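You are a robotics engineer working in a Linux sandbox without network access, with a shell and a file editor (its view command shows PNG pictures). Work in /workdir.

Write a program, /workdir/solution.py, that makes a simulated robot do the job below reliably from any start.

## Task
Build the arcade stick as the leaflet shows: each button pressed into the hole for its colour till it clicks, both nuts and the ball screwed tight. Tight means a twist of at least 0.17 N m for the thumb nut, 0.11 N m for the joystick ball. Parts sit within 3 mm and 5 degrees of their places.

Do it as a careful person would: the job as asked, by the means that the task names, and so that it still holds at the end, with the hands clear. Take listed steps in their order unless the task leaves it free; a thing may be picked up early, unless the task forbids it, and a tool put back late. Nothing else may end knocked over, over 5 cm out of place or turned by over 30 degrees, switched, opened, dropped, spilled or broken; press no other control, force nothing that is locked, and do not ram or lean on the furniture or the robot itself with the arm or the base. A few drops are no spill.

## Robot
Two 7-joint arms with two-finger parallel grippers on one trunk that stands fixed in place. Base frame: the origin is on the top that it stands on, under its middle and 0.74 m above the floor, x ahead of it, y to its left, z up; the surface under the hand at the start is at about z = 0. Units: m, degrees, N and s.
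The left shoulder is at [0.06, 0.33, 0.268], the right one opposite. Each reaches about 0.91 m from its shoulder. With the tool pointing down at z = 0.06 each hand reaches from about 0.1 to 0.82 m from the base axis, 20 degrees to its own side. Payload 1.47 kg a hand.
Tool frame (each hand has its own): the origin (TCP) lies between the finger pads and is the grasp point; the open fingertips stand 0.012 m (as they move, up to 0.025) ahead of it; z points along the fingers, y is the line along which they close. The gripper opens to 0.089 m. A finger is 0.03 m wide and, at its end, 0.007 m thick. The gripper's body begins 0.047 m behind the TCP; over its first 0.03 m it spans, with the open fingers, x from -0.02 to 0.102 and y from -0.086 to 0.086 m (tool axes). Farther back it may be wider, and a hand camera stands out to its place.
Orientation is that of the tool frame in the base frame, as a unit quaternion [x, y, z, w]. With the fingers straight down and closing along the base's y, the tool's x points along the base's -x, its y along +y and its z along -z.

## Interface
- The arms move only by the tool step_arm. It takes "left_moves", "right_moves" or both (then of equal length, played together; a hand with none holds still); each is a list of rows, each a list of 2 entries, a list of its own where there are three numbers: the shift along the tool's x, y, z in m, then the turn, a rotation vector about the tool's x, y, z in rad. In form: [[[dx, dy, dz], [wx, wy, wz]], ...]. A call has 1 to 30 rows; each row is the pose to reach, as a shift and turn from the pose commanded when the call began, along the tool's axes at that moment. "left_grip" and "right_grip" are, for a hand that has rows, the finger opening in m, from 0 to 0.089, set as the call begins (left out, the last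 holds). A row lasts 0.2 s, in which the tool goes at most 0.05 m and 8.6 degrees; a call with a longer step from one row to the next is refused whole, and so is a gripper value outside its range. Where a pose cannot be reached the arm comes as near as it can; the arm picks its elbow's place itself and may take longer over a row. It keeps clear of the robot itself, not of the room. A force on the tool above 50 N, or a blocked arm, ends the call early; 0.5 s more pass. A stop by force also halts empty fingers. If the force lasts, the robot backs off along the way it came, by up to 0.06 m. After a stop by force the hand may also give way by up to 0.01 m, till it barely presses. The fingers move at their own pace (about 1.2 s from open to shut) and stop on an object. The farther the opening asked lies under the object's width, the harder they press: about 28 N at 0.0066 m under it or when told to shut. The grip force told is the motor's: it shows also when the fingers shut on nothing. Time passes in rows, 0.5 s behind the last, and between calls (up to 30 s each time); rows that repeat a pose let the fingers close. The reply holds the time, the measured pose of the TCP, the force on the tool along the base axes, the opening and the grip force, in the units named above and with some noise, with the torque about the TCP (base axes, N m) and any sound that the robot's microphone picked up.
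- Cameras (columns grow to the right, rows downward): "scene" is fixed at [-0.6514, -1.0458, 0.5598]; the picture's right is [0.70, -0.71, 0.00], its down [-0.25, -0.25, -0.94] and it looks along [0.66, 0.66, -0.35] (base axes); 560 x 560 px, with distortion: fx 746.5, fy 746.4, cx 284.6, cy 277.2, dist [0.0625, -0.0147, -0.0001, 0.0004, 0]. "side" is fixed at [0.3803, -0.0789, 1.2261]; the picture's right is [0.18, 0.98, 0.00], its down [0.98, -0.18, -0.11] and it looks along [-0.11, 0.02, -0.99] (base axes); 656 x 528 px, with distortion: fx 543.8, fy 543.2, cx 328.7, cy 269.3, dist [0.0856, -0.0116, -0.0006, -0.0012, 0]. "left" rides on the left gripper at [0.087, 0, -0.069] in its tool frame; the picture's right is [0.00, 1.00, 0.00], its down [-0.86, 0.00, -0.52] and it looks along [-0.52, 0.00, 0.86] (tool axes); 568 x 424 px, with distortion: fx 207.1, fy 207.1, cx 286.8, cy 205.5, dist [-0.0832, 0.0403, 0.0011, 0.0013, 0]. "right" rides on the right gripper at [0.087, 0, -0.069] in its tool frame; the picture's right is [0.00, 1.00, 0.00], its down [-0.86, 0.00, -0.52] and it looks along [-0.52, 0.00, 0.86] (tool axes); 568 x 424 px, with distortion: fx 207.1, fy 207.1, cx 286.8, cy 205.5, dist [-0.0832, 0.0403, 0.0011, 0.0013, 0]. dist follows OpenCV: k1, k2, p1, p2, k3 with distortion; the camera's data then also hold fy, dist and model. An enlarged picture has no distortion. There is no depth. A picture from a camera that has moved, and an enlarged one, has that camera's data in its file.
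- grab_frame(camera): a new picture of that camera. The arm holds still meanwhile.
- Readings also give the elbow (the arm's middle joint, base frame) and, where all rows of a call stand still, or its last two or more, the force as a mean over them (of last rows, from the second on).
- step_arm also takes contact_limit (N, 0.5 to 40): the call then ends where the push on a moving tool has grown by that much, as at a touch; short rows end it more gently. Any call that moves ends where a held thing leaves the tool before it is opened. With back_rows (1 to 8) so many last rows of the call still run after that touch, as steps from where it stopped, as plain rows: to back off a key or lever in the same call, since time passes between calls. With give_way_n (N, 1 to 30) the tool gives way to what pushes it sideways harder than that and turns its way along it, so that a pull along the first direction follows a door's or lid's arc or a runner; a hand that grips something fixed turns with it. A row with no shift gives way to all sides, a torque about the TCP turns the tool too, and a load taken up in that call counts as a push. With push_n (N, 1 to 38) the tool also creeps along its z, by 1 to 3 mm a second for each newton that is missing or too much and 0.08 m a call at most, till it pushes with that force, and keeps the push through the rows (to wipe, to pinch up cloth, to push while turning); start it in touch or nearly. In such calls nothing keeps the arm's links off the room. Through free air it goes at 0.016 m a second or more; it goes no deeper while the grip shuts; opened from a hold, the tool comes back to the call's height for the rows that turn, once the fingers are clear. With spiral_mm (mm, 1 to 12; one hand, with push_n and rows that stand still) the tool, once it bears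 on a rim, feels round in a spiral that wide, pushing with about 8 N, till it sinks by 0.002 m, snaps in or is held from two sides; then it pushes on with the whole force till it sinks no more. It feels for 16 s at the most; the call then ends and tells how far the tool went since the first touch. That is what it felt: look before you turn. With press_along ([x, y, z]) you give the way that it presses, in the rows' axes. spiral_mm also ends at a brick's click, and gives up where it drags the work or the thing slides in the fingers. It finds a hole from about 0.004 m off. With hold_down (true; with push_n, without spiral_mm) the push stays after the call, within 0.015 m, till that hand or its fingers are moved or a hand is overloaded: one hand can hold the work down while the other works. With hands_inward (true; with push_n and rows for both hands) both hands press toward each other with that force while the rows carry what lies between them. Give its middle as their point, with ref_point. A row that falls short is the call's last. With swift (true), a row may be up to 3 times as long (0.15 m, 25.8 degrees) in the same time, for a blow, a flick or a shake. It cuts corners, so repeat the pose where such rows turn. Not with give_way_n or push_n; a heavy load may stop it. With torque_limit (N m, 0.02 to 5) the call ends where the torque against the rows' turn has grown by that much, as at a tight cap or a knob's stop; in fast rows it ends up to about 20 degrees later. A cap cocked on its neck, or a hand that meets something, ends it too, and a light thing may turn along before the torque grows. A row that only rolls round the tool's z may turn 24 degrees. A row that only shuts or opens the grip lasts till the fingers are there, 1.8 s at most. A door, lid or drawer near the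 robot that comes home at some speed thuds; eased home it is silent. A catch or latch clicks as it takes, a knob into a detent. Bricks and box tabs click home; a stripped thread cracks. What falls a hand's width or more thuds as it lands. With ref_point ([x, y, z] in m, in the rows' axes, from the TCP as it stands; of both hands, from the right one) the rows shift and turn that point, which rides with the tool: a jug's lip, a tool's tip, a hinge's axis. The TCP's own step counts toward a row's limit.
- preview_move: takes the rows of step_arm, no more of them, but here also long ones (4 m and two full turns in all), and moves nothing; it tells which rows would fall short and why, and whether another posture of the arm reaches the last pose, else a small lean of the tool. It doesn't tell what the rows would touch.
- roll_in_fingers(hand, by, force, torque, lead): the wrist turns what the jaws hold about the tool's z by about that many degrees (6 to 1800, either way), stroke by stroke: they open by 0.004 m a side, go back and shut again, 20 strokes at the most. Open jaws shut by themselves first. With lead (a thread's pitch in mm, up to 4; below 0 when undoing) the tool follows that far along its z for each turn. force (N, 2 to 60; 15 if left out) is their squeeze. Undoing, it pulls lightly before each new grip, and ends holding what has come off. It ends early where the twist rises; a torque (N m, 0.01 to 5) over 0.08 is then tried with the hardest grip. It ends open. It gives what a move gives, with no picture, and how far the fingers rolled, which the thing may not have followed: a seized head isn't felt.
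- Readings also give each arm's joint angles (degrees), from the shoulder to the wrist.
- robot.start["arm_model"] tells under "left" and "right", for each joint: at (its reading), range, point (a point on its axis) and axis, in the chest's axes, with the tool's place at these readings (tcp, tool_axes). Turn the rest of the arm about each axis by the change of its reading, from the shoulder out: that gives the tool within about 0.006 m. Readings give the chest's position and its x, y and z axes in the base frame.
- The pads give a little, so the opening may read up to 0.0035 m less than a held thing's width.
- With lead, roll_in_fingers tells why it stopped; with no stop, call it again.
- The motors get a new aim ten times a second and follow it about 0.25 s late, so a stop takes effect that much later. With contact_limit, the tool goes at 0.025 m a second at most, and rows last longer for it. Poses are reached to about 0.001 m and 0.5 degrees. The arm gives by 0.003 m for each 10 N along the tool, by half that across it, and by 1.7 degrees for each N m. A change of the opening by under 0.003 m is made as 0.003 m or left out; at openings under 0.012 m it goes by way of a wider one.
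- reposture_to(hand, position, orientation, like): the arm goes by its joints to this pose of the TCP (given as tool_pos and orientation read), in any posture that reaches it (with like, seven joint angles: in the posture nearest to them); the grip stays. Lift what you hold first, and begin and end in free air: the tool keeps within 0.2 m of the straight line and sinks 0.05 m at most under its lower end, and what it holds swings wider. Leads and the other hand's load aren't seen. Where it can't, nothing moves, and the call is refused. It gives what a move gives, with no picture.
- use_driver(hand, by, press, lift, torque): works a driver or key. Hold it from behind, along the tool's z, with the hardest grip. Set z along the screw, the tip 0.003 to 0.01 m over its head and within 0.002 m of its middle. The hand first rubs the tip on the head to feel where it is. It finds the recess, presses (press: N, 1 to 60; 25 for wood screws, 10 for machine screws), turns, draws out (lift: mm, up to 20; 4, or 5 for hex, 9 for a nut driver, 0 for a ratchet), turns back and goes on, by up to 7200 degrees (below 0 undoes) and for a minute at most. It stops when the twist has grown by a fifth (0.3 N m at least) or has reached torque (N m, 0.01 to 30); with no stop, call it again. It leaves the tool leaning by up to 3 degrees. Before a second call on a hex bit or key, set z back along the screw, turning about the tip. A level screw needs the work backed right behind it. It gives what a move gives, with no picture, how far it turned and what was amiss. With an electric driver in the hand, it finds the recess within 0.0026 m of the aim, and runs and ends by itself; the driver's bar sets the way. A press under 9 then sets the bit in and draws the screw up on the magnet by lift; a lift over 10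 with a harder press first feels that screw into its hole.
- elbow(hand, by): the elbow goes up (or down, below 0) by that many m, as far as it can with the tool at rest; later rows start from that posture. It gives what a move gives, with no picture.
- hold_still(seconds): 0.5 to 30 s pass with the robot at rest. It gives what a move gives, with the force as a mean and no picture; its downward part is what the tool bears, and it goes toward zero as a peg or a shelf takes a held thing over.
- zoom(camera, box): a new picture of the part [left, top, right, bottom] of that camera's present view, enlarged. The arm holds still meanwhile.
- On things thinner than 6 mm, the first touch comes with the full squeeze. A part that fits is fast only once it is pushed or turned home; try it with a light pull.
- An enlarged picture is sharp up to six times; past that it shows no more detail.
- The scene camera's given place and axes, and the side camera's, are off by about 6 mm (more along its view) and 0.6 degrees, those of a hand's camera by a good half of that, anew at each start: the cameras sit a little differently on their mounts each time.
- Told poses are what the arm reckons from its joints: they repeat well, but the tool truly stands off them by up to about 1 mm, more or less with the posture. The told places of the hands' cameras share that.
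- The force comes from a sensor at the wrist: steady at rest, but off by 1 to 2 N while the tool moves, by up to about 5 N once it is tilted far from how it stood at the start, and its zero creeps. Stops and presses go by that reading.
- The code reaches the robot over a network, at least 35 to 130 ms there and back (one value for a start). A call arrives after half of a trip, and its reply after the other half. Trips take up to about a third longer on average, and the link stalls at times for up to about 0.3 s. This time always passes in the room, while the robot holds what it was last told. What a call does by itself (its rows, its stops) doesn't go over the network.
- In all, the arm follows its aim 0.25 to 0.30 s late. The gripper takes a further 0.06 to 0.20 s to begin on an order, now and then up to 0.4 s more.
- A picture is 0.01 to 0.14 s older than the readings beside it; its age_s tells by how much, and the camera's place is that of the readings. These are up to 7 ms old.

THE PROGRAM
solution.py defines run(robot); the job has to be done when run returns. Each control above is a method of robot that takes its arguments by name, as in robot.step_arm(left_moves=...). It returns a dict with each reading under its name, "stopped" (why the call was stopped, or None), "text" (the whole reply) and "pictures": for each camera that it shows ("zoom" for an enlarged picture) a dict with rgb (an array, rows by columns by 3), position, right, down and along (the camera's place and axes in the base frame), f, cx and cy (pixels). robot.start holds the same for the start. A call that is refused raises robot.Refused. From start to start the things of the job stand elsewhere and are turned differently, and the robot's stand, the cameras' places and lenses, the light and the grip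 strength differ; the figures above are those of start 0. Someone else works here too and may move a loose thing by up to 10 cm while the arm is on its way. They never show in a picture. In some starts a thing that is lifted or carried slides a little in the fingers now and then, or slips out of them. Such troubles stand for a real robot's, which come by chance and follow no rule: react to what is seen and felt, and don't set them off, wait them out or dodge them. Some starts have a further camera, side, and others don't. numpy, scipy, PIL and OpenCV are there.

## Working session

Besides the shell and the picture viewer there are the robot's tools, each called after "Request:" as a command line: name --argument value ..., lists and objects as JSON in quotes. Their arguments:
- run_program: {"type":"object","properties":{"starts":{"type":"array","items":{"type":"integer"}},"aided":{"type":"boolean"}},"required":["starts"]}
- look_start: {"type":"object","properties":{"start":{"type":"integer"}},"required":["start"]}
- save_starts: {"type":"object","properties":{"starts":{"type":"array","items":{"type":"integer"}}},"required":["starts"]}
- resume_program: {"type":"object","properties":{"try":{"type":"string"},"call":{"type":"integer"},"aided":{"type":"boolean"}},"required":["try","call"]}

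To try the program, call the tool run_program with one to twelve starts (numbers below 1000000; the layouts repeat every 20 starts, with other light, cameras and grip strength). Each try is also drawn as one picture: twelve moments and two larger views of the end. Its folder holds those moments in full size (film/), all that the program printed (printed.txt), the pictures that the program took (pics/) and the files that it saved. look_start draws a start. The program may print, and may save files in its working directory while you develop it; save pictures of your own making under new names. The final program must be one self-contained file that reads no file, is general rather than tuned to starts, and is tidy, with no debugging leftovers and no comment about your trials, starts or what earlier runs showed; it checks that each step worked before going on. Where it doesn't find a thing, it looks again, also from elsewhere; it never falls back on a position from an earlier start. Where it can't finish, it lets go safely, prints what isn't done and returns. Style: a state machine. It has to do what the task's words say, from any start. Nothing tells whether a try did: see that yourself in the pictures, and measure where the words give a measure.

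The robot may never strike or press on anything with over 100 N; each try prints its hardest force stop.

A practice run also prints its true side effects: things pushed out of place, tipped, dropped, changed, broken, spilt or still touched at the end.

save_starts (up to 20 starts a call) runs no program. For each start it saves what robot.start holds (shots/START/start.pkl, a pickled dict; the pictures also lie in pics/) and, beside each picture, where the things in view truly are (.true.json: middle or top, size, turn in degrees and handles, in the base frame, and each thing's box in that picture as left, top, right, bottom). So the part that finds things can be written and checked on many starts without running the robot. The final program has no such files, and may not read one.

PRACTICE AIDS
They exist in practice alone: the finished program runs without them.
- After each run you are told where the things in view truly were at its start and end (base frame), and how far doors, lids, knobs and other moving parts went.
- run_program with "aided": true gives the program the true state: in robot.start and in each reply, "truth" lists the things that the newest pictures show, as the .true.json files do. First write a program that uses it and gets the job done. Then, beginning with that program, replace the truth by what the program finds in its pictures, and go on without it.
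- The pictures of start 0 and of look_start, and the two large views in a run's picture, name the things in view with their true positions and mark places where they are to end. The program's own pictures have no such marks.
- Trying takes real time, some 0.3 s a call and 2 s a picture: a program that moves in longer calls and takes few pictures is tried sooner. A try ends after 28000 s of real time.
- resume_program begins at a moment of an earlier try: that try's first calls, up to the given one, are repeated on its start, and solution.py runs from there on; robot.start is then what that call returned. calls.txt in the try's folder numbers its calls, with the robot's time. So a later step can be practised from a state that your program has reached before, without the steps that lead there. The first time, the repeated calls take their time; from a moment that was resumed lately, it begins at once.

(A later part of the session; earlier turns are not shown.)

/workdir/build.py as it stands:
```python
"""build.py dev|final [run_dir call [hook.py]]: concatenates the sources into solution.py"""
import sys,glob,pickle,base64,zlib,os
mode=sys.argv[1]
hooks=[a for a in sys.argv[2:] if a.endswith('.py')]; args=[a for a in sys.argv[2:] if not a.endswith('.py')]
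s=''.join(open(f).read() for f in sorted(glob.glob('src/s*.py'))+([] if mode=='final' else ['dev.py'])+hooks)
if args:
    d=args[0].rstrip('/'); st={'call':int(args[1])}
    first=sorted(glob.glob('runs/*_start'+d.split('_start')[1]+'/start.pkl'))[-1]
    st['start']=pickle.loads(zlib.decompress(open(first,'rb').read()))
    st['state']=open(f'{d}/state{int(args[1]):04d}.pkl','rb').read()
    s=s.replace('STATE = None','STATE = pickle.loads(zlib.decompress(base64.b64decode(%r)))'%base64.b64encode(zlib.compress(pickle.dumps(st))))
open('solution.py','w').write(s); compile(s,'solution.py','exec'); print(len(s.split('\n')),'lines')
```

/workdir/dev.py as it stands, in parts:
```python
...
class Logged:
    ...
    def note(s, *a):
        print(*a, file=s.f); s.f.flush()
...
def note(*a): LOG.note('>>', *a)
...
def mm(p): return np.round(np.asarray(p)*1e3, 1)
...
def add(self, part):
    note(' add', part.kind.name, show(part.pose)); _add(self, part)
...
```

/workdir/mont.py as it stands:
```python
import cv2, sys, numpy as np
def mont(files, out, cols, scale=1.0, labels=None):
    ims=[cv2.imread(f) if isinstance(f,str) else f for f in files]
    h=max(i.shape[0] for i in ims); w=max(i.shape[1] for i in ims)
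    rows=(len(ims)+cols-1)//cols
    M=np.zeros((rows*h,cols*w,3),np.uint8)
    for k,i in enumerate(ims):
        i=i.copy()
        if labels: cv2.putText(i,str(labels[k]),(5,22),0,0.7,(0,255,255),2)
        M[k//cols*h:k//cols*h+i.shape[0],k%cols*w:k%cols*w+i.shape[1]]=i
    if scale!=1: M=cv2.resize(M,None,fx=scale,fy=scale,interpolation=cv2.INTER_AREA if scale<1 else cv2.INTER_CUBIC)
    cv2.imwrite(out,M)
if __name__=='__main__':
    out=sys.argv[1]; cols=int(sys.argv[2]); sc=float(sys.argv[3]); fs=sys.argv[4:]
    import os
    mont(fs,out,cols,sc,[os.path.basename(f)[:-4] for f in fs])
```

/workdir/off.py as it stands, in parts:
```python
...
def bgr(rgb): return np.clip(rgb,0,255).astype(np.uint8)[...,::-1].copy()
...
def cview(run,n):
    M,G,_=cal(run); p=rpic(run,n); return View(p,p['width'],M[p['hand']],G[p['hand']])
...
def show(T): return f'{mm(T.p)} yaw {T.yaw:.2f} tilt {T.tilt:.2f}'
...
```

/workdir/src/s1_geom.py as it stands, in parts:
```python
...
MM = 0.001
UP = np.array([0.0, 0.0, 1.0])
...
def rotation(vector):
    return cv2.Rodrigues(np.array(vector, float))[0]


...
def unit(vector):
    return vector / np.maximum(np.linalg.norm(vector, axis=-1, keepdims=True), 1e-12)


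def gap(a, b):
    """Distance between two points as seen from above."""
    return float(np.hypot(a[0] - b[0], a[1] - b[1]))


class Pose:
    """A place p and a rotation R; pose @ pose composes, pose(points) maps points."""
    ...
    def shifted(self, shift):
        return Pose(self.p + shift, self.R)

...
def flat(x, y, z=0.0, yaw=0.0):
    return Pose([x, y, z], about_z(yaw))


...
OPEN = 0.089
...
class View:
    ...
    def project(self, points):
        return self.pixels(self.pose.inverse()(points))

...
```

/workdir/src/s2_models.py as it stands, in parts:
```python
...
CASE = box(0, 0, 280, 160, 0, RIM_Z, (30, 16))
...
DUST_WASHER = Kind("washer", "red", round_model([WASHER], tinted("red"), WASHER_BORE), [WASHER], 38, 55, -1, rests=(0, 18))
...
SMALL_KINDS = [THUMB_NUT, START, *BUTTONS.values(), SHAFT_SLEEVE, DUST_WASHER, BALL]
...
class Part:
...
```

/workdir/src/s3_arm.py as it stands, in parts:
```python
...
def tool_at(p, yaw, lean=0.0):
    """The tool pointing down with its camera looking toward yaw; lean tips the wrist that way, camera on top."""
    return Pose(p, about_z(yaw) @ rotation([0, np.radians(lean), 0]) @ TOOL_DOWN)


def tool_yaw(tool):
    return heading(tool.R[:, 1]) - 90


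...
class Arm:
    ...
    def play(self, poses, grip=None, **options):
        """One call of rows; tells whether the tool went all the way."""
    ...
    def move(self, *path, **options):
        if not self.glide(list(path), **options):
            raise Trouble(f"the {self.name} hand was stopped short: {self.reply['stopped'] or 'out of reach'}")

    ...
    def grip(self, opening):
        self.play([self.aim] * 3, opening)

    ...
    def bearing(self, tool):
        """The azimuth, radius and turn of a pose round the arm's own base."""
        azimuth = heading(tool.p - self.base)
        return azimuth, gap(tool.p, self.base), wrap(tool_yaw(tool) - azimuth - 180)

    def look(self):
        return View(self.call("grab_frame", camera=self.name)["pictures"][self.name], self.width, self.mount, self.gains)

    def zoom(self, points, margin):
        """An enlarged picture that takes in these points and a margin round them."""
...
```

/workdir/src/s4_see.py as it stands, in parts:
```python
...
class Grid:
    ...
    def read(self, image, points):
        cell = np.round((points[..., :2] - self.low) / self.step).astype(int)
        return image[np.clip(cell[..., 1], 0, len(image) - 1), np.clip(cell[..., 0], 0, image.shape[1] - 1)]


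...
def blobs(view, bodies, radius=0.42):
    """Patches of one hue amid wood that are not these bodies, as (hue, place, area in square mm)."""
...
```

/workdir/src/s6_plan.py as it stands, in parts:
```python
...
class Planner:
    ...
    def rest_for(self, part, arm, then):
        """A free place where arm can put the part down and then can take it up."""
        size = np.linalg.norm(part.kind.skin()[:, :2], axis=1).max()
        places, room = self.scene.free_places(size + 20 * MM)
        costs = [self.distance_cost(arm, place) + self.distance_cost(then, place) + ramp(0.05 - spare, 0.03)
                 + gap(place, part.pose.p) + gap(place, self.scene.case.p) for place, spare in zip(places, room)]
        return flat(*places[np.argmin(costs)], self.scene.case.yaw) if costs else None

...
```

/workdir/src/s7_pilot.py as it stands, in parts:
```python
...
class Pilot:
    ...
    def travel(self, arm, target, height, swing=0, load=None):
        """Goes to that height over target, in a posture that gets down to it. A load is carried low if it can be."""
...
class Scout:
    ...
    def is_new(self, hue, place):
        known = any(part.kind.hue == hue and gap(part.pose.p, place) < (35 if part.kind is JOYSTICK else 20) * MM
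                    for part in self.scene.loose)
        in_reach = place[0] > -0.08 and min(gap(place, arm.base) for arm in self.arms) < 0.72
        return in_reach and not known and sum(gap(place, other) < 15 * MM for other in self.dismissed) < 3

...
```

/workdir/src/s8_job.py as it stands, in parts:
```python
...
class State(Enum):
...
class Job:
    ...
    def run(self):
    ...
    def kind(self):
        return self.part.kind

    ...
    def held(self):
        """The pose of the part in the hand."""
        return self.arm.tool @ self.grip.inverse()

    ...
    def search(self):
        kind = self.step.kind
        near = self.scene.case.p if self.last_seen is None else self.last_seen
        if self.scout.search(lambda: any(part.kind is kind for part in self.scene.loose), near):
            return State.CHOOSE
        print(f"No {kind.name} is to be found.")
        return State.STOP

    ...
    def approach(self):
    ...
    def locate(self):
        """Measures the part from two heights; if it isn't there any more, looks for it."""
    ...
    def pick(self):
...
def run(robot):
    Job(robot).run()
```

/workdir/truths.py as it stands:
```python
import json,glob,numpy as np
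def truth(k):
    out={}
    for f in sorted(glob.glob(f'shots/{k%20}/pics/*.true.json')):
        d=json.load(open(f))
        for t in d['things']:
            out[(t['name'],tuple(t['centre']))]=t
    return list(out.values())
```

```bash
cd /workdir; sed -n 402,424p runs/027_start65/log.txt | cut -c1-230; echo; sed -n 602,616p runs/027_start65/log.txt | cut -c1-150; echo; sed -n 741,752p runs/027_start65/log.txt | cut -c1-150; echo; sed -n 929,971p runs/027_start65/log.txt | cut -c1-190
```

```text
#283 476s step r  p 184.7,-224.5,117.0 q 24,-73,21,181,21,72,-96 F 0,0,-1 w 24.8/28 
== ALIGN after #283 
#284 477s step r  p 184.7,-224.4,117.0 q 24,-73,21,181,21,72,-96 F 0,0,-1 w 24.8/28 
#285 grab r
#286 zoom r
>>  fit measure_grip thumb nut [ 184.3 -223.2   89.2] yaw -60.3 tilt 0.3 moved [-0.1  0.   0. ] sup 0.98 n 64
>>  fit measure_grip thumb nut [ 184.5 -223.4   89. ] yaw -60.3 tilt 0.3 moved [ 0.2  0.  -0.2] sup 0.98 n 64
>>  fit measure_case panel [ 249.4 -100.3   50.7] yaw -90.0 tilt 0.0 moved [-1.3  1.7  0.7] sup 0.90 n 281
#287 478s step r  p 184.7,-224.4,117.0 q 24,-73,21,181,21,72,-96 F 0,0,-1 w 24.8/28 right hand out of reach, approached as far as the arm can: row 1 (row 1: the arm would meet the robot's body; short by 0.012 m and 0.0 degrees)
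!! TROUBLE align the right hand was stopped short: out of reach
== RECOVER after #287 foot [-0.7 -3.1 38.5]
#288 479s step r lim=12 p 184.9,-224.2,121.9 q 24,-74,20,180,21,73,-96 F -0,0,-1 w 24.8/28 
== CARRY after #288 
#289 prev r
#290 484s step r  p 289.5,-406.5,70.5 q -45,-33,34,172,29,40,-15 F -0,0,-1 w 24.8/28 
#291 486s step r  p 288.4,-419.0,58.6 q -48,-29,35,172,29,35,-10 F -0,0,-0 w 24.8/28 
== SET_DOWN after #291 
#292 zoom r
>>  fit measure_grip thumb nut [ 288.9 -419.9   30.3] yaw 149.9 tilt 0.2 moved [ 0.4  0.2 -0.5] sup 0.98 n 64
>>  fit measure_grip thumb nut [ 288.7 -419.8   30.2] yaw 149.9 tilt 0.1 moved [ 0.6  0.2 -0.7] sup 0.98 n 64
#293 488s step r lim=4 p 289.4,-418.9,27.5 q -50,-18,38,173,28,24,-10 F -0,0,1 w 24.8/28 stopped in row 3 (right hand): TOUCH
#294 490s step r grip=0.0315 p 289.4,-419.0,27.5 q -50,-18,38,173,28,24,-10 F -0,0,-0 w 30.8/0 
#295 491s step r  p 289.2,-419.3,72.8 q -47,-33,33,172,28,40,-10 F 0,0,-0 w 30.8/0 

#418 zoom r
>>  fit measure_grip orange button [ 446.3 -130.2   28.5] yaw -90.2 tilt 0.2 moved [ 0.4  0.3 -0.9] sup 0.60 n 31
>>  fit measure_grip orange button [ 446.3 -130.    28.1] yaw -90.2 tilt 2.3 moved [ 0.2  0.3 -1.3] sup 0.87 n 47
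== CARRY after #418 
#419 prev r
#420 793s step r  p 351.7,-94.1,117.7 q 35,-8,4,146,0,42,-15 F 0,0,0 w 0.0/22 stopped in row 9 (right hand): the held thing left the tool
!! TROUBLE carry the right hand was stopped short: stopped in row 9 (right hand): the held thing left the tool; the commanded pose is now the measured
== RECOVER after #420 foot [-92.5  33.9  37.6]
#421 796s step r grip=0.045 p 351.7,-93.8,117.8 q 35,-8,4,146,0,42,-15 F -0,0,0 w 45.6/0 
#422 797s step r  p 351.0,-94.0,159.9 q 35,-13,4,142,1,50,-15 F -0,0,-0 w 45.6/0 
#423 799s step r grip=0.089 p 351.0,-94.0,159.7 q 35,-13,4,142,1,50,-15 F -0,0,-0 w 88.8/0 
#424 grab r
#425 zoom r
>>  add orange button [ 386.8 -100.8    0.1] yaw 0.0 tilt 0.0
#426 zoom r

#503 zoom r
>>  fit measure_grip white button [ 275.3 -312.    29.2] yaw -149.9 tilt 0.2 moved [ 0.1  0.4 -1. ] sup 0.65 n 33
>>  fit measure_grip white button [ 275.6 -311.9   28.9] yaw -149.9 tilt 2.2 moved [-0.3  0.4 -1.3] sup 0.94 n 50
== CARRY after #503 
#504 prev r
#505 913s step r  p 280.2,-204.2,124.5 q 26,-37,5,167,4,50,-35 F 0,0,-0 w 0.0/23 stopped in row 10 (right hand): the held thing left the tool
!! TROUBLE carry the right hand was stopped short: stopped in row 10 (right hand): the held thing left the tool; the commanded pose is now the measure
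== RECOVER after #505 foot [38.  22.1 44.4]
#506 915s step r grip=0.045 p 280.3,-203.9,124.5 q 26,-37,5,167,4,50,-35 F 0,0,0 w 45.6/0 
#507 916s step r  p 280.1,-204.7,160.2 q 25,-42,5,163,3,58,-35 F -0,0,0 w 45.6/0 
#508 918s step r grip=0.089 p 280.1,-204.5,160.2 q 25,-41,5,163,3,58,-35 F -0,0,0 w 88.8/0 
#509 grab r

== APPROACH after #681 white button right cost 4.7 seats False swing 0.0 from [  -9.3 -424.5   -2.7] yaw 90.0 tilt 0.0 to [430. -80.   0.] yaw -75.1 tilt 0.0
#682 1070s step r grip=0.045 p 317.6,-636.8,330.3 q -51,-15,1,116,0,79,90 F -0,0,0 w 44.8/0 
#683 1073s repo r  p -81.3,-547.7,199.4 q -109,-16,-3,138,-12,86,-18 F 1,2,0 w 44.8/0 
#684 prev r
#685 1076s step r  p -8.4,-437.1,133.8 q -106,-40,-0,166,-9,82,-13 F 1,3,1 w 44.8/0 
== LOCATE after #685 
#686 zoom r
>>  fit locate white button [ -10.1 -427.6   -1.1] yaw 90.0 tilt 0.0 moved [-3.2  0.8  1.6] sup 0.82 n 64
#687 1079s step r lim=8 p -9.4,-439.9,80.6 q -106,-29,-1,170,-10,68,-11 F 1,2,1 w 44.8/0 
#688 zoom r
>>  fit locate white button [ -10.1 -427.6   -1.2] yaw 90.0 tilt 0.0 moved [ 0.  -0.  -0.1] sup 0.71 n 116
== PICK after #688 
#689 1081s step r lim=6 p -9.7,-439.9,45.9 q -106,-21,-2,172,-12,58,-9 F 1,2,1 w 44.8/0 
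#690 1083s step r grip=0.0 p -9.7,-439.9,46.1 q -106,-21,-2,172,-12,58,-9 F 0,2,1 w 31.6/28 
!! TROUBLE pick the fingers did not close on the white button as meant
== RECOVER after #690 
#691 1085s step r grip=0.045 p -9.7,-439.9,46.0 q -106,-21,-2,172,-12,58,-9 F 1,2,0 w 45.2/0 
#692 1086s step r  p -9.0,-440.4,160.2 q -106,-42,-0,163,-8,88,-14 F 1,2,1 w 45.2/0 
#693 1088s step r grip=0.089 p -9.1,-440.4,160.2 q -106,-42,-0,163,-8,88,-14 F 1,3,0 w 88.8/0 
#694 grab r
#695 zoom r
>>  add white button [ -10.8 -428.    -0.7] yaw 0.0 tilt 0.0
#696 zoom r
#697 zoom r
== CHOOSE after #697 
== APPROACH after #697 white button right cost 4.7 seats False swing 0.0 from [ -10.8 -428.    -0.7] yaw 90.0 tilt 0.0 to [430. -80.   0.] yaw -75.1 tilt 0.0
#698 1094s step r grip=0.045 p -9.1,-440.4,160.1 q -106,-42,-0,163,-8,88,-14 F 1,2,1 w 45.2/0 
#699 1096s step r  p -9.3,-440.5,200.2 q -106,-45,0,158,-8,96,-15 F 1,2,0 w 45.2/0 
#700 1097s repo r  p -80.0,-549.8,200.4 q -107,-16,-5,137,-12,87,-18 F 1,2,0 w 45.2/0 
#701 prev r
#702 1100s step r  p -9.8,-440.1,135.6 q -106,-39,-2,166,-9,82,-13 F 0,2,0 w 45.2/0 
== LOCATE after #702 
#703 zoom r
>>  fit locate white button [ -10.8 -427.5   -1.1] yaw 90.0 tilt 0.0 moved [ 0.5  0.  -0.4] sup 0.85 n 66
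#704 1103s step r lim=8 p -10.0,-439.8,80.9 q -107,-30,-1,170,-10,68,-12 F 1,2,1 w 45.2/0 
#705 zoom r
>>  fit locate white button [ -10.7 -427.4   -1.2] yaw 90.0 tilt 0.0 moved [ 0.1 -0.1 -0.1] sup 0.74 n 122
== PICK after #705 
#706 1106s step r lim=6 p -10.0,-439.8,45.5 q -107,-21,-2,172,-12,58,-10 F 1,2,1 w 45.2/0 
#707 1107s step r grip=0.0 p -10.5,-442.3,48.6 q -107,-21,-2,172,-12,58,-10 F 1,2,10 w 23.2/28 
#708 1109s step r lim=12 p -10.7,-440.0,63.5 q -106,-25,-2,171,-11,63,-10 F 1,3,1 w 0.0/22 stopped in row 2 (right hand): the held thing left the tool
!! TROUBLE pick the white button does not come up
== RECOVER after #708 foot [ 222.5 -515.3   16.9]
```

```bash
cd /workdir; cat > slips.py <<'E'
import sys,re
for r in sys.argv[1:]:
    print('--',r); st=None; out=[]; first=False
    for l in open(f'runs/{r}/log.txt'):
        if l.startswith('== '):
            st=l.split()[1]; first=True
            if st=='APPROACH': out.append(' '.join(l.split()[4:7]))
        m=re.search(r'fit measure_grip .* tilt ([\d.]+) moved \[(.*)\] sup ([\d.]+)',l)
        if m and first and st in('PICK','ALIGN','SET_DOWN'): out[-1]+=f' | {st[0]} {" ".join(m[2].split())} t{m[1]} s{m[3]}'; first=False
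        if 'left the tool' in l and l.startswith('#'): out[-1]+=f' DROP in {st} '+re.search(r'p \S+',l)[0]+' '+re.search(r'row \d+',l)[0]
    print('\n'.join(o for o in out if '|' in o or 'DROP' in o))
E
python3 slips.py 027_start65 027_start71 024_start42 027_start69; awk '/APPROACH.*joystick/{f=1} f' runs/027_start71/log.txt | head -60 | cut -c1-170 | tail -32
```

```text
-- 027_start65
board left cost | P 0.3 0.2 0.1 t11.1 s0.87 | A -0.9 0.3 -0.1 t0.0 s0.74
joystick right cost | P -1. 0.2 0.4 t0.3 s0.84 | A 0.1 -0. 0.3 t0.4 s0.81
panel right cost | P 0.5 0.4 -1.5 t0.5 s0.97 | A -0.3 0.2 -0.3 t0.1 s0.95
thumb nut right | P 0.3 0.1 -0.1 t0.1 s0.94 | A -0.8 0.1 0.2 t0.0 s0.98
thumb nut right | P -1. 0.3 1.6 t0.1 s0.98 | A -0.1 0. 0. t0.3 s0.98 | S 0.4 0.2 -0.5 t0.2 s0.98
thumb nut right | P 0.3 0.6 0.4 t0.3 s0.95 | A -0.2 -0.6 0.2 t0.3 s0.95
start button right | P -0.1 0.4 -0.5 t0.1 s0.85 | A -0. 0.3 -0.4 t0.0 s0.67
orange button right | P 0.4 0.3 -0.9 t0.2 s0.60 DROP in CARRY p r row 9
orange button left | P 0.1 -0.2 -0.9 t0.1 s0.81 | A 0.2 0.4 0.2 t0.1 s0.78
teal button right | P 0.4 0.6 -0.8 t0.2 s0.75 | A -0.3 -0.2 0.3 t0.1 s0.62
white button right | P 0.1 0.4 -1. t0.2 s0.65 DROP in CARRY p r row 10
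white button right DROP in PICK p r row 2
white button right DROP in PICK p r row 1
-- 027_start71
board right cost | P 0.1 -0.3 0. t0.2 s0.89 | A 0.1 -0.3 -0.2 t0.4 s0.86
joystick left cost | P -0.5 1.1 0.5 t0.5 s0.85 DROP in CARRY p l row 17
-- 024_start42
#134 151s step l  p 460.1,-107.0,132.0 q 47,29,1,94,-1,57,-110 F -0,-0,-0 w 74.8/0 
== LOCATE after #134 
#135 zoom l
>>  fit locate joystick [ 459.2 -106.1    0.3] yaw 22.0 tilt 0.0 moved [-0.4  1.4  0. ] sup 1.00 n 108
#136 155s step l lim=8 p 459.4,-105.7,77.5 q 46,33,2,97,-1,50,-110 F -0,-0,0 w 74.8/0 
#137 zoom l
>>  fit locate joystick [ 459.2 -106.2    0.5] yaw 22.0 tilt 0.0 moved [-0.1 -0.1  0.2] sup 0.99 n 213
== PICK after #137 
#138 157s step l lim=6 p 459.5,-106.3,42.4 q 46,36,2,98,-2,46,-109 F -0,-0,0 w 74.8/0 
#139 159s step l grip=0.0 p 459.5,-106.4,42.5 q 46,36,2,98,-2,46,-109 F -0,-0,0 w 54.1/27 
#140 161s step l lim=12 p 458.9,-106.0,72.6 q 46,33,2,97,-2,50,-109 F 0,0,-1 w 54.1/28 
#141 zoom l
>>  fit measure_grip joystick [ 458.  -105.1   31.1] yaw 22.0 tilt 0.5 moved [-0.5  1.1  0.5] sup 0.85 n 86
== CARRY after #141 
#142 prev l
#143 165s step l  p 241.1,-114.2,99.6 q 70,12,-2,125,0,42,-22 F 0,0,0 w 32.0/2 stopped in row 17 (left hand): the held thing left the tool
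!! TROUBLE carry the left hand was stopped short: stopped in row 17 (left hand): the held thing left the tool; the commanded pose is now the measured one
== RECOVER after #143 foot [ 0.5  0.1 49.9]
#144 167s step l grip=0.075 p 241.1,-114.2,99.9 q 70,12,-2,125,0,42,-22 F -0,-0,0 w 74.8/0 
#145 169s step l  p 241.0,-114.3,159.7 q 69,6,-1,122,-0,52,-22 F -0,-0,-0 w 74.8/0 
#146 170s step l grip=0.089 p 241.0,-114.4,159.6 q 69,6,-1,122,-0,52,-22 F -0,-0,-0 w 88.7/0 
#147 grab l
#148 zoom l
== CHOOSE after #148 
== SEARCH after #148 
#149 173s step l  p 217.9,-58.7,199.9 q 68,-8,-0,131,-0,57,-22 F -0,-0,-0 w 88.7/0 
#150 175s repo l  p 438.2,293.7,330.5 q 6,-19,-0,119,0,80,-0 F -0,0,-0 w 88.7/0 
#151 178s repo r  p 291.4,-53.5,330.1 q 49,-41,1,142,1,57,-1 F 0,0,0 w 88.7/0 
#152 grab r
#153 zoom r
#154 zoom r
#155 zoom rTraceback (most recent call last):
  File "/workdir/slips.py", line 10, in <module>
    if 'left the tool' in l and l.startswith('#'): out[-1]+=f' DROP in {st} '+re.search(r'p \S+',l)[0]+' '+re.search(r'row \d+',l)[0]
                                                                                                           ~~~~~~~~~~~~~~~~~~~~~~~^^^
TypeError: 'NoneType' object is not subscriptable
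```

```bash
cd /workdir; sed -i "s/re.search(r'row \\\\d+',l)\[0\]/str(re.findall(r'row \\\\d+',l))/; s/r'p \\\\S+'/r' p \\\\S+'/" slips.py; python3 slips.py 024_start42 027_start69;  for s in 61 66; do grep -B2 -A1 -E "F -?[0-9]{2}|F -?[0-9]+,-?[0-9]{2}|force" runs/027_start$s/log.txt | cut -c1-220 | head -24; echo; done; awk '/APPROACH.*teal/{n++} n==2' runs/027_start69/log.txt | head -20 | cut -c1-170; grep -E "APPROACH|TROUBLE" runs/027_start69/log.txt | tail -8 | cut -c1-170; tail -22 runs/027_start69/log.txt | cut -c1-250
```

```text
-- 024_start42
board left cost | P -0.3 0.4 -0.1 t0.2 s0.87 | A 1.1 0.8 -0.2 t0.2 s0.73
joystick left cost | P -0.9 0.1 -0.2 t0.1 s0.85 | A -0.6 1. 0. t0.2 s0.78
panel left cost | P 0.1 1. -3.8 t0.2 s0.96 | A -0.1 0.1 0.1 t3.3 s0.93
thumb nut left | P 1.2 0.6 -1. t0.2 s0.90 | A 0.8 0.2 0.2 t0.0 s0.92
thumb nut left | P -1.7 0.3 1.9 t0.2 s0.92 | A -0.3 0.5 0.2 t0.2 s0.90 | A 0.1 0.4 0.5 t0.4 s0.90 | A 0.2 0.2 0.8 t0.2 s0.93 | S -0.4 -1.1 0.6 t0.3 s0.95
thumb nut left | P -0.3 -0.1 -0.5 t0.3 s0.92 DROP in CARRY  p 462.9,305.2,76.6 ['row 5']
thumb nut left | P -0.5 0.9 -0.5 t0.2 s0.78 | A -0.4 0.2 -0.1 t0.1 s0.78 | A -0. 0. 0.3 t0.5 s0.80 | A 0. 0.2 -0. t0.3 s0.80 | S 1.2 -0.9 0.4 t0.1 s0.78
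thumb nut left | P 0.5 -0.2 -1. t0.2 s0.78 DROP in CARRY  p 401.9,347.8,205.6 []
thumb nut left | P -0. 0.7 -0.6 t0.1 s0.78 | A 1. 0.3 0.2 t0.1 s0.73 | A 0.3 -0.1 0.7 t0.4 s0.78
-- 027_start69
board right cost | P 0.1 0.6 0.4 t7.2 s0.80 | A -0.5 -0.4 0.2 t0.5 s0.74
joystick right cost | P -0. -0.3 -0.2 t0.9 s0.79 | A -1.6 0.3 1. t0.6 s0.77
panel left cost | P -0.7 1.1 -1.8 t0.5 s0.88 | A 0.4 -0.1 -0. t0.4 s0.85
thumb nut right | P -0.4 -0.2 0.8 t0.1 s0.94 | A -0.3 0.3 -0.3 t0.3 s0.94
thumb nut right | P -0.5 -0. 0.9 t0.2 s0.98 | A -0. -0.1 -0.5 t0.1 s0.98
start button right | P -0.1 0.1 -1.1 t0.2 s0.67 | A -0.2 -0.1 -0.4 t0.3 s0.77
orange button right | P -0.4 -0.1 -0.5 t0.2 s0.73 | A -0.3 -0.4 0.7 t0.1 s0.76
teal button right | P 0.3 -0.1 -1.7 t0.2 s0.55 | A -0.4 0.2 1. t0.1 s0.63
white button right | P 0.5 -0.3 -1.6 t0.1 s0.47 | A -1.8 0.2 1.2 t0.1 s0.56
purple button right | P -0.3 0.2 -0.8 t0.1 s0.88 | A -0.5 -0.3 -0.1 t0.3 s0.55
teal button right DROP in PICK  p 24.1,-431.6,59.7 ['row 1']
#165 189s step l grip=0.031 p 232.9,221.8,199.5 q -40,-63,16,171,50,101,-130 F 0,0,-0 w 31.0/0 
#166 190s step l  p 232.9,221.8,204.6 q -40,-64,15,171,49,102,-129 F 0,0,0 w 31.0/0 
#167 196s step l grip=0.089 p 239.7,215.3,198.7 q -39,-65,18,172,53,100,-128 F 35,-24,-22 w 79.2/0 
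#168 grab l
--
#170 200s step l grip=0.0365 p 233.5,221.3,204.7 q -40,-64,16,170,50,101,-129 F 1,0,-0 w 36.0/0 
#171 201s step l  p 233.4,221.1,209.8 q -39,-64,14,170,49,101,-128 F 0,0,-0 w 36.0/0 
#172 207s step l grip=0.089 p 240.5,215.3,203.6 q -38,-65,16,171,52,100,-126 F 36,-24,-23 w 78.8/0 
#173 grab l
== CHOOSE after #173 
== APPROACH after #173 panel left cost 9.3 seats True swing 60 from [193.7 541.2  28.2] yaw -101.0 tilt 0.0 to [248.2 199.6  50.1] yaw -89.9 tilt 0.0
#174 210s step l grip=0.0579 p 235.9,220.4,208.8 q -39,-64,15,170,49,101,-128 F 12,-6,-5 w 55.1/0 
#175 211s repo l  p 272.8,180.6,199.6 q -73,-57,60,146,58,122,-166 F 0,0,-0 w 57.6/0 
--
#190 229s step l grip=0.031 p 232.5,221.9,199.9 q -40,-64,16,171,50,101,-130 F 0,-0,-0 w 31.0/0 
#191 230s step l  p 232.5,221.9,204.8 q -40,-64,15,171,49,102,-129 F 0,0,-0 w 31.0/0 
#192 236s step l grip=0.089 p 240.0,215.6,198.5 q -39,-65,18,172,53,100,-128 F 35,-26,-22 w 79.2/0 
#193 grab l
--
#195 240s step l grip=0.0365 p 232.3,222.0,205.5 q -40,-64,15,170,49,102,-129 F 1,0,-0 w 36.0/0 
#196 242s step l  p 232.7,221.6,210.0 q -36,-63,12,170,47,100,-126 F 0,0,-0 w 36.0/0 
#197 248s step l grip=0.089 p 239.0,217.2,205.1 q -35,-62,13,171,50,98,-127 F 33,-14,-19 w 81.4/0 
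#198 grab l
--

#164 193s step l grip=0.031 p 234.1,221.8,199.8 q -40,-63,16,171,50,101,-130 F 2,-0,-1 w 31.2/0 
#165 194s step l  p 233.7,221.8,204.9 q -40,-63,16,170,49,102,-130 F 2,-0,-1 w 31.2/0 
#166 200s step l grip=0.089 p 240.2,215.5,198.6 q -39,-65,18,172,53,100,-128 F 35,-25,-22 w 79.6/0 
#167 grab l
--
#169 204s step l grip=0.0365 p 233.7,221.7,204.8 q -40,-63,16,170,49,102,-129 F 2,-0,-1 w 36.0/0 
#170 205s step l  p 233.8,221.7,210.0 q -39,-63,14,170,49,101,-128 F 2,-0,-1 w 36.0/0 
#171 207s step l grip=0.089 p 244.1,213.8,202.1 q -38,-64,17,171,53,98,-126 F 6,-3,-3 w 78.0/0 stopped in row 1 (left hand): the force on the tool passed its limit at 50 N (the readings are from after the stop)
#172 grab l
--
#189 230s step l grip=0.031 p 233.9,222.0,200.2 q -41,-63,16,171,50,101,-130 F 2,-0,-1 w 31.2/0 
#190 231s step l  p 233.6,222.2,204.8 q -40,-64,16,170,50,102,-130 F 2,-0,-1 w 31.2/0 
#191 237s step l grip=0.089 p 240.5,215.9,198.6 q -40,-65,18,172,53,100,-128 F 33,-26,-21 w 79.2/0 
#192 grab l
--
#194 241s step l grip=0.0365 p 233.3,221.9,205.2 q -40,-63,16,170,49,102,-130 F 2,0,-1 w 36.0/0 
#195 242s step l  p 233.3,222.2,209.9 q -39,-63,14,170,48,101,-128 F 2,-0,-1 w 36.0/0 
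#196 248s step l grip=0.089 p 240.7,215.8,203.7 q -38,-65,16,171,52,99,-127 F 36,-25,-23 w 78.8/0 
#197 grab l
== CHOOSE after #197 
== APPROACH after #197 panel left cost 13.5 seats True swing 60 from [165.7 553.1  28.5] yaw -89.6 tilt 0.0 to [248.6 199.9  50.3] yaw -90.1 tilt 0.0
#198 250s step l grip=0.0579 p 241.9,215.5,203.5 q -38,-65,16,171,52,99,-127 F 8,-6,-4 w 70.8/0 stopped in row 1 (left hand): the force on the tool passed its limit at 50 N (the readings are from after the stop)
#199 252s repo l  p 273.7,181.3,200.3 q -74,-57,60,145,58,122,-166 F 1,0,-0 w 79.2/0 
--

== APPROACH after #534 teal button right cost 5.0 seats False swing 0.0 from [  33.8 -434.6    1.2] yaw 120.0 tilt 0.0 to [ 250. -480.    0.] yaw 74.0 tilt 0.0
#535 947s step r grip=0.045 p 8.6,-625.2,330.1 q -100,-35,-0,132,-0,84,0 F 0,1,1 w 44.7/0 
#536 949s repo r  p 15.1,-585.8,199.8 q -89,-17,2,139,-13,85,-24 F -0,1,2 w 44.7/0 
#537 prev r
#538 951s step r  p 39.8,-444.9,137.9 q -83,-45,4,169,-8,85,-18 F 0,1,1 w 44.7/0 
== LOCATE after #538 
#539 zoom r
>>  fit locate teal button [  32.6 -436.1   -1.1] yaw 120.0 tilt 0.0 moved [-0.8  1.8 -2.2] sup 0.80 n 63
#540 955s step r lim=8 p 39.1,-446.9,80.9 q -83,-35,3,174,-10,69,-16 F -0,1,1 w 44.7/0 
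#541 zoom r
>>  fit locate teal button [  32.6 -435.7   -1.4] yaw 120.0 tilt 0.0 moved [ 0.4 -0.3 -0.3] sup 0.70 n 116
== PICK after #541 
#542 957s step r lim=6 p 38.9,-446.4,45.5 q -84,-25,3,176,-11,58,-13 F 0,1,1 w 44.7/0 
#543 959s step r grip=0.0 p 38.8,-446.4,45.5 q -84,-25,2,175,-11,58,-14 F -0,1,2 w 31.9/28 
!! TROUBLE pick the fingers did not close on the teal button as meant
== RECOVER after #543 
#544 960s step r grip=0.045 p 38.8,-446.4,45.5 q -84,-25,2,175,-11,58,-14 F -0,1,1 w 44.4/0 
#545 962s step r  p 38.7,-446.5,160.0 q -83,-47,3,166,-8,89,-19 F -0,1,1 w 44.4/0 
#546 964s step r grip=0.089 p 38.6,-446.5,160.0 q -83,-47,3,166,-8,89,-19 F -0,1,1 w 88.7/0 
#547 grab r
== APPROACH after #630 teal button right cost 6.1 seats False swing 0.0 from [  30.3 -423.5   -0.4] yaw 90.0 tilt 0.0 to [ 250. -480.    0.] yaw 74.0 tilt 0.0
!! TROUBLE pick the fingers did not close on the teal button as meant
== APPROACH after #645 teal button right cost 7.2 seats False swing 0.0 from [  24.  -418.3   -0.7] yaw 90.0 tilt 0.0 to [ 250. -480.    0.] yaw 74.0 tilt 0.0
!! TROUBLE pick the teal button does not come up
== APPROACH after #661 teal button right cost 8.0 seats False swing 0.0 from [  23.3 -412.1   -0.6] yaw 105.0 tilt 0.0 to [ 250. -480.    0.] yaw 74.0 tilt 0.0
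!! TROUBLE approach the right arm finds no way to its place
== APPROACH after #669 teal button right cost 8.6 seats False swing 0.0 from [  23.3 -412.1   -0.6] yaw 60.0 tilt 0.0 to [ 250. -480.    0.] yaw 74.0 tilt 0.0
!! TROUBLE approach the right arm finds no way to its place
>>  add teal button [  23.3 -412.1   -0.6] yaw 0.0 tilt 0.0
== CHOOSE after #661 
== APPROACH after #661 teal button right cost 8.0 seats False swing 0.0 from [  23.3 -412.1   -0.6] yaw 105.0 tilt 0.0 to [ 250. -480.    0.] yaw 74.0 tilt 0.0
#662 1145s step r grip=0.045 p 23.9,-431.5,159.4 q -96,-46,-2,165,-6,91,-6 F -1,2,2 w 45.2/0 
#663 1147s step r  p 23.9,-431.4,199.5 q -97,-49,-1,160,-5,99,-7 F -1,2,2 w 45.2/0 
#664 1149s repo r  p -27.5,-575.3,200.1 q -95,-16,-3,138,-12,86,-20 F -0,2,2 w 45.2/0 
#665 prev r right hand would fall short: row 10 (row 10: the arm would meet the robot's body; short by 0.061 m and 0.0 degrees; no clear posture reaches the last pose from here; it does with the tool turned by [3.0, -13.0, -8.0] degrees about the bas
!! TROUBLE approach the right arm finds no way to its place
== RECOVER after #665 
#666 1150s step r grip=0.045 p -27.4,-575.2,199.9 q -95,-16,-3,138,-12,86,-19 F -0,2,2 w 45.2/0 
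#667 1152s step r  p -27.5,-575.2,205.2 q -95,-16,-3,137,-12,87,-20 F -0,2,2 w 45.2/0 
#668 1154s step r grip=0.089 p -27.5,-575.2,205.0 q -95,-16,-3,137,-12,87,-20 F -1,2,2 w 88.4/0 
#669 grab r
== CHOOSE after #669 
== APPROACH after #669 teal button right cost 8.6 seats False swing 0.0 from [  23.3 -412.1   -0.6] yaw 60.0 tilt 0.0 to [ 250. -480.    0.] yaw 74.0 tilt 0.0
#670 1157s step r grip=0.045 p -27.5,-575.2,205.0 q -95,-16,-3,137,-12,87,-20 F -0,2,2 w 44.7/0 
#671 1159s repo r  p -49.7,-566.2,200.2 q -112,-13,-4,135,1,88,4 F -1,2,2 w 44.7/0 
#672 prev r right hand would fall short: row 10 (row 10: the arm would meet the robot's body; short by 0.062 m and 0.0 degrees; no clear posture reaches the last pose from here; it does with the tool turned by [-14.0, -3.0, -5.0] degrees about the ba
!! TROUBLE approach the right arm finds no way to its place
== RECOVER after #672 
== STOP after #672 
#673 1162s repo r  p 220.5,-674.8,329.6 q -67,-19,1,120,1,80,-1 F 0,1,2 w 44.7/0 
```

```bash
cd /workdir; grep -l "left the tool" runs/*/log.txt runs/*/printed.txt 2>/dev/null
```

```text
runs/011_start25/log.txt
runs/012_start25/log.txt
runs/013_start25/log.txt
runs/017_start25/log.txt
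runs/024_start42/log.txt
runs/027_start65/log.txt
runs/027_start69/log.txt
runs/027_start71/log.txt
runs/011_start25/printed.txt
runs/013_start25/printed.txt
runs/017_start25/printed.txt
runs/024_start42/printed.txt
runs/027_start65/printed.txt
runs/027_start71/printed.txt
```

```bash
cd /workdir
sed -n 372,436p src/s1_geom.py
cat > h_drop.py <<'E'

def HOOK(job):
    rng = np.random.default_rng(1)
    parts = [p for p in job.scene.loose if p.kind in SMALL_KINDS]
    for n, part in enumerate(parts):
        try:
            arm = job.arms[1]
            rest = job.planner.rest_for(part, arm, arm)
            moves = [m for m in job.planner.moves(part, rest, False, [arm]) if m.grasp.can_seat and m.cost < 4.5 or part.kind is DUST_WASHER and m.grasp.can_seat]
            if not moves: continue
            job.move, job.part = moves[0], part
            part.pose, job.goal = job.move.start, job.move.goal
            job.approach(); job.locate(); job.pick()
            lean = LEAN
            end = job.target @ job.grip
            d = unit(np.cross(UP, end.p - arm.base)) * 0.03
            job.pilot.travel(arm, end.shifted(-d), HEIGHT * MM, 0, (part, job.grip))
            if lean:
                arm.move(arm.aim @ Pose([0, 0, 0.02]) @ Pose(R=rotation([0, np.radians(lean), 0])) @ Pose([0, 0, -0.02]))
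            note('DROP', part.kind.name, show(job.held))
            at = job.held.p
            arm.play([arm.aim.shifted(d * 0.8 * k) for k in (1, 2, 3, 4)], part.kind.opening * MM)
            job.grip = None
            arm.move(Pose(end.p * [1, 1, 0] + UP * 0.16, end.R)); arm.grip(OPEN)
            v = arm.look(); arm.zoom(at * [1, 1, 0] + d * 2, 0.06)
            found = [(h, p, a) for h, p, a in blobs(v, job.scene.robot + [(job.scene.case, [CASE])]) if h == part.kind.hue and job.scout.is_new(h, p)]
            note('blobs', [(mm(p), a) for h, p, a in found])
            if found:
                p = min(found, key=lambda f: gap(f[1], at))[1]
                arm.zoom(p, 0.04)
                job.scene.add(Part(part.kind, flat(*p[:2])))
                if lean:
                    arm.move(tool_at([p[0], p[1], 0.1], tool_yaw(end) + (90 if arm.bearing(end)[2] < 0 else -90))); arm.zoom(p, 0.035)
        except Trouble as e: note('hook trouble', e)
    job.state = State.DONE
E
(echo "LEAN=0; HEIGHT=42"; cat h_drop.py) > h1.py; python3 build.py dev runs/025_start40 303 h1.py
```

```text
        index = np.flatnonzero(keep)
        first += len(points)
        if not len(index):
            continue
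        points = points[index]
        pixels = view.project(points)
        along = unit(view.project(points + edges.tangents[index] @ pose.R.T * 1e-4) - pixels)
        normals = along[:, ::-1] * [1, -1]
        out = np.sum((view.project(points + edges.outward[index] @ pose.R.T * 1e-4) - pixels) * normals, axis=1)
        normals *= np.where(out < 0, -1, 1)[:, None]
        scale = view.focal[0] / view.pose.inverse()(points)[:, 2]
        half = int(np.clip(reach * np.median(scale), 2, 80))
        steps = np.arange(-half - 4, half + 5.0)
        line = pixels[:, None] + steps[None, :, None] * normals[:, None]
        profile = sum(view.colours(line + along[:, None] * shift) for shift in (-2, -1, 0, 1, 2)) / 5
        level = edges.contrast(profile)
        drop = (level[:, 2:-6] + level[:, 3:-5] - level[:, 5:-3] - level[:, 6:-2]) / 2
        if drop.ndim == 3:
            drop = np.linalg.norm(drop, axis=-1)
        best = np.argmax(drop * np.exp(-0.5 * (steps[4:-4] / (half + 1)) ** 2), axis=1)
        rows = np.arange(len(best))[:, None]
        around = profile[rows, best[:, None] + np.arange(1, 8)]
        change = around[:, :2].mean(axis=1) - around[:, -2:].mean(axis=1)
        slope = np.maximum(np.einsum("nkc,nc->nk", around[:, :-1] - around[:, 1:], change), 0)
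        slope = np.maximum(slope - 0.25 * slope.max(axis=1, keepdims=True), 0) + 1e-6
        offset = steps[4:-4][best] + slope @ np.arange(-2.5, 3) / slope.sum(axis=1)
        found = drop[rows[:, 0], best] > 1.0
        parts.append((edges.points[index], pixels + offset[:, None] * normals, normals, scale, found,
                      index + first - len(edges.points)))
    if not parts:
        return Match(view, np.zeros((0, 3)), np.zeros((0, 2)), np.zeros((0, 2)), np.zeros(0), np.zeros(0, bool),
                     np.zeros(0, int))
    return Match(view, *(np.concatenate(column) for column in zip(*parts)))


def solve(errors, start, sigma, noise):
    """Robust Gauss-Newton for the parameters whose sigma, the prior's width round zero, is not 0."""
    x, free = np.array(start, float), np.flatnonzero(sigma)
    for _ in range(4):
        e = errors(x)
        jacobian = np.column_stack([(errors(x + np.eye(len(x))[i] * 1e-5) - e) / 1e-5 for i in free])
        weight = 1 / (1 + (e / noise) ** 2) ** 1.5 / noise ** 2
        prior = 1 / sigma[free] ** 2
        normal = jacobian.T @ (jacobian * weight[:, None]) + np.diag(prior)
        x[free] -= np.linalg.solve(normal, jacobian.T @ (weight * e) + prior * x[free])
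    return x


def freedom(shift=(10, 10, 0), turn=(0, 0, 10)):
    """How far a pose may be off along and about its own axes, in mm and degrees."""
    return np.concatenate([np.array(shift) * MM, np.radians(turn)])


@dataclass
class Fit:
    pose: Pose
    support: float
    count: int
    mount: np.ndarray = None


def fit_model(model, guess, views, sigma, reach=4 * MM, blockers=(), mount=None):
    """Moves the model till its outline lies on the edges in the views; support is the share that does.

    Given a first guess of mount, the offset of the camera on its mount, that is fitted too."""
2111 lines
```

Request:
resume_program --try "runs/025_start40" --call 303

```text
start 40: the program ran to its end; ended at 904 s after 232 calls; force stops 0; side effects: none; picture: runs/028_start40/film.png
truly, at the start (base frame, m): circuit board middle [0.506, 0.297, 0.017], turned -131.0 degrees; joystick unit middle [0.477, -0.035, 0.039], turned -14.0 degrees; button panel middle [0.27, 0.296, 0.026], turned -108.0 degrees; shaft sleeve middle [0.459, -0.187, 0.023], turned -28.0 degrees; dust washer middle [0.454, -0.425, 0.019], turned -90.0 degrees; thumb nut middle [0.3, -0.307, 0.007], turned 4.0 degrees; thumb nut middle [0.377, -0.319, 0.007], turned -135.0 degrees; orange arcade button middle [0.351, -0.532, 0.015], turned -153.0 degrees; teal arcade button middle [0.132, 0.022, 0.015], turned -54.0 degrees; white arcade button middle [0.135, -0.065, 0.015], turned -141.0 degrees; purple arcade button middle [0.175, -0.239, 0.015], turned -50.0 degrees; teal arcade button middle [0.388, -0.26, 0.015], turned 61.0 degrees; purple arcade button middle [0.151, -0.55, 0.015], turned 78.0 degrees; orange arcade button middle [0.623, -0.377, 0.015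], turned -5.0 degrees; white arcade button middle [0.171, -0.451, 0.015], turned -15.0 degrees; start button middle [0.428, -0.108, 0.015], turned -42.0 degrees
truly, at the end (base frame, m): circuit board middle [0.298, -0.091, 0.018], turned -90.0 degrees; joystick unit middle [0.291, 0.035, 0.047], turned 90.0 degrees; button panel middle [0.299, -0.051, 0.048], turned -90.0 degrees; shaft sleeve middle [0.385, -0.409, 0.007], turned -103.0 degrees; dust washer middle [0.248, -0.616, 0.001], turned -31.0 degrees; thumb nut middle [0.236, -0.172, 0.057], turned -77.0 degrees; orange arcade button middle [0.379, -0.6, 0.016], turned -173.0 degrees; teal arcade button middle [0.307, -0.48, 0.016], turned 164.0 degrees; white arcade button middle [0.301, -0.367, 0.016], turned 166.0 degrees; purple arcade button middle [0.22, -0.467, 0.015], turned -90.0 degrees; teal arcade button middle [0.192, -0.646, -0.006], turned -37.0 degrees; purple arcade button middle [0.13, -0.574, 0.016], turned 179.0 degrees; orange arcade button middle [0.455, -0.603, 0.016], turned -38.0 degrees; white arcade button middle [0.171, -0.451, 0.015], turned -15.0 degrees; start button middle [0.562, -0.498, 0.013], turned 176.0 degrees; joystick ball middle [0.58, -0.381, 0.016], turned 79.0 degrees
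calls 535 time 904s cpu 16s hues ['orange', 'teal', 'grey', 'purple', 'teal', 'purple', 'orange', 'grey']
```

```bash
cd /workdir; grep -E -A8 "DROP" runs/028_start40/log.txt | grep -E "DROP|blobs|zoom|grab" | cut -c1-140 | tr '\n' ' ' | sed 's/>> DROP/\n/g'; grep "hook trouble" runs/028_start40/log.txt
python3 - <<'E'
import re,cv2
from mont import mont
L=open('runs/028_start40/log.txt').read().split('\n'); ims=[];lab=[]
for i,l in enumerate(L):
    if l.startswith('>> blobs'):
        n=int(L[i+1].split()[0][1:]) if 'zoom' in L[i+1] else int(L[i-1].split()[0][1:])
        ims.append(cv2.imread(f'runs/028_start40/p{n:04d}.jpg')); lab.append(str(n))
mont(ims,'my/a.png',4,0.55,lab)
E
```

```text
 teal button [ 323.3 -429.1   41.9] yaw 164.8 tilt 0.2 #322 grab r #323 zoom r >> blobs [(array([ 305.2, -481.8,   15. ]), np.int32(756))] #324 zoom r 
 purple button [ 260.6 -428.8   42.4] yaw 149.6 tilt 0.1 #343 grab r #344 zoom r >> blobs [(array([ 222.8, -466.4,   15. ]), np.int32(780))] #345 zoom r 
 sleeve [ 342.9 -428.9   42.2] yaw 179.5 tilt 0.3 #363 grab r #364 zoom r >> blobs [(array([ 387.8, -408.3,   15. ]), np.int32(368))] #365 zoom r 
 start button [ 563.3 -489.    41.4] yaw 179.8 tilt 0.2 #384 grab r #385 zoom r >> blobs [(array([ 565.8, -495.7,   15. ]), np.int32(548))] #386 zoom r 
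 white button [ 281.2 -429.1   42.3] yaw 164.8 tilt 0.3 #405 grab r #406 zoom r >> blobs [(array([ 105., -340.,   15.]), np.int32(4344)), (array([ 300.5, -365.9,   15. ]), np.int32(1044)), (array([ 298.5, -196.9,   15. ] #407 zoom r 
 orange button [ 476.1 -586.6   41.6] yaw 119.6 tilt 0.3 #425 grab r #426 zoom r >> blobs [(array([ 456.1, -601.9,   15. ]), np.int32(892))] #427 zoom r 
 ball [ 549.6 -369.4   41.9] yaw 59.6 tilt 0.2 #448 grab r #449 zoom r >> blobs [(array([ 580.9, -379.7,   15. ]), np.int32(960))] #450 zoom r 
 teal button [ 247.  -599.1   41.9] yaw 149.7 tilt 0.2 #469 grab r #470 zoom r >> blobs [] 
 washer [ 246.4 -618.8   42.2] yaw 149.6 tilt 0.1 #489 grab r #490 zoom r >> blobs [] 
 orange button [ 247.1 -599.5   42. ] yaw 149.5 tilt 0.2 #508 grab r #509 zoom r >> blobs [(array([ 379.9, -598.5,   15. ]), np.int32(800))] #510 zoom r 
 purple button [ 247.4 -599.6   41.9] yaw 149.7 tilt 0.3 #528 grab r #529 zoom r >> blobs [(array([ 126.9, -571.3,   15. ]), np.int32(1000))] #530 zoom r >> hook trouble the right arm finds no way to its place
```

View /workdir/my/a.png

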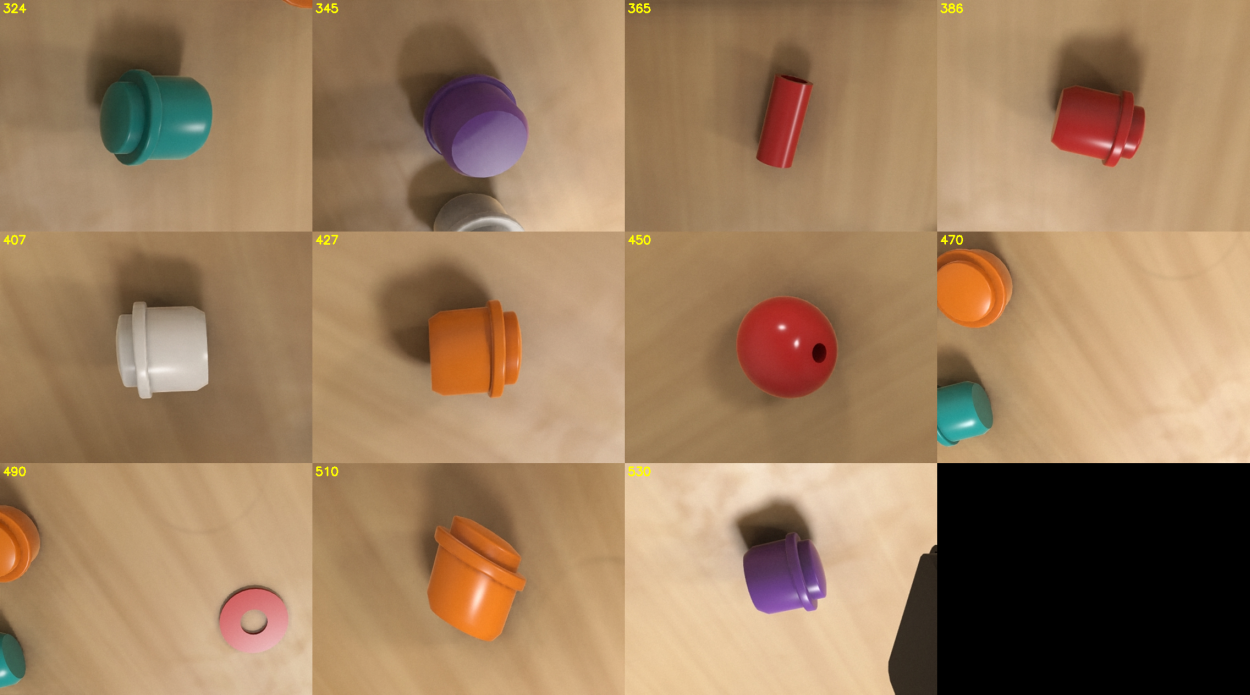

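```bash
cd /workdir; python3 - <<'E'
exec(open('off.py').read())
ims=[]
for n in (469,508):
    v=cview('028_start40',n); im=bgr(v.rgb); p=v.project(np.array([.192,-.646,0.]))
    cv2.circle(im,tuple(int(x) for x in p),25,(0,255,0),1); ims.append(im)
mont(ims,'my/a.png',2,1.1)
E
```

```text
(no output)
```

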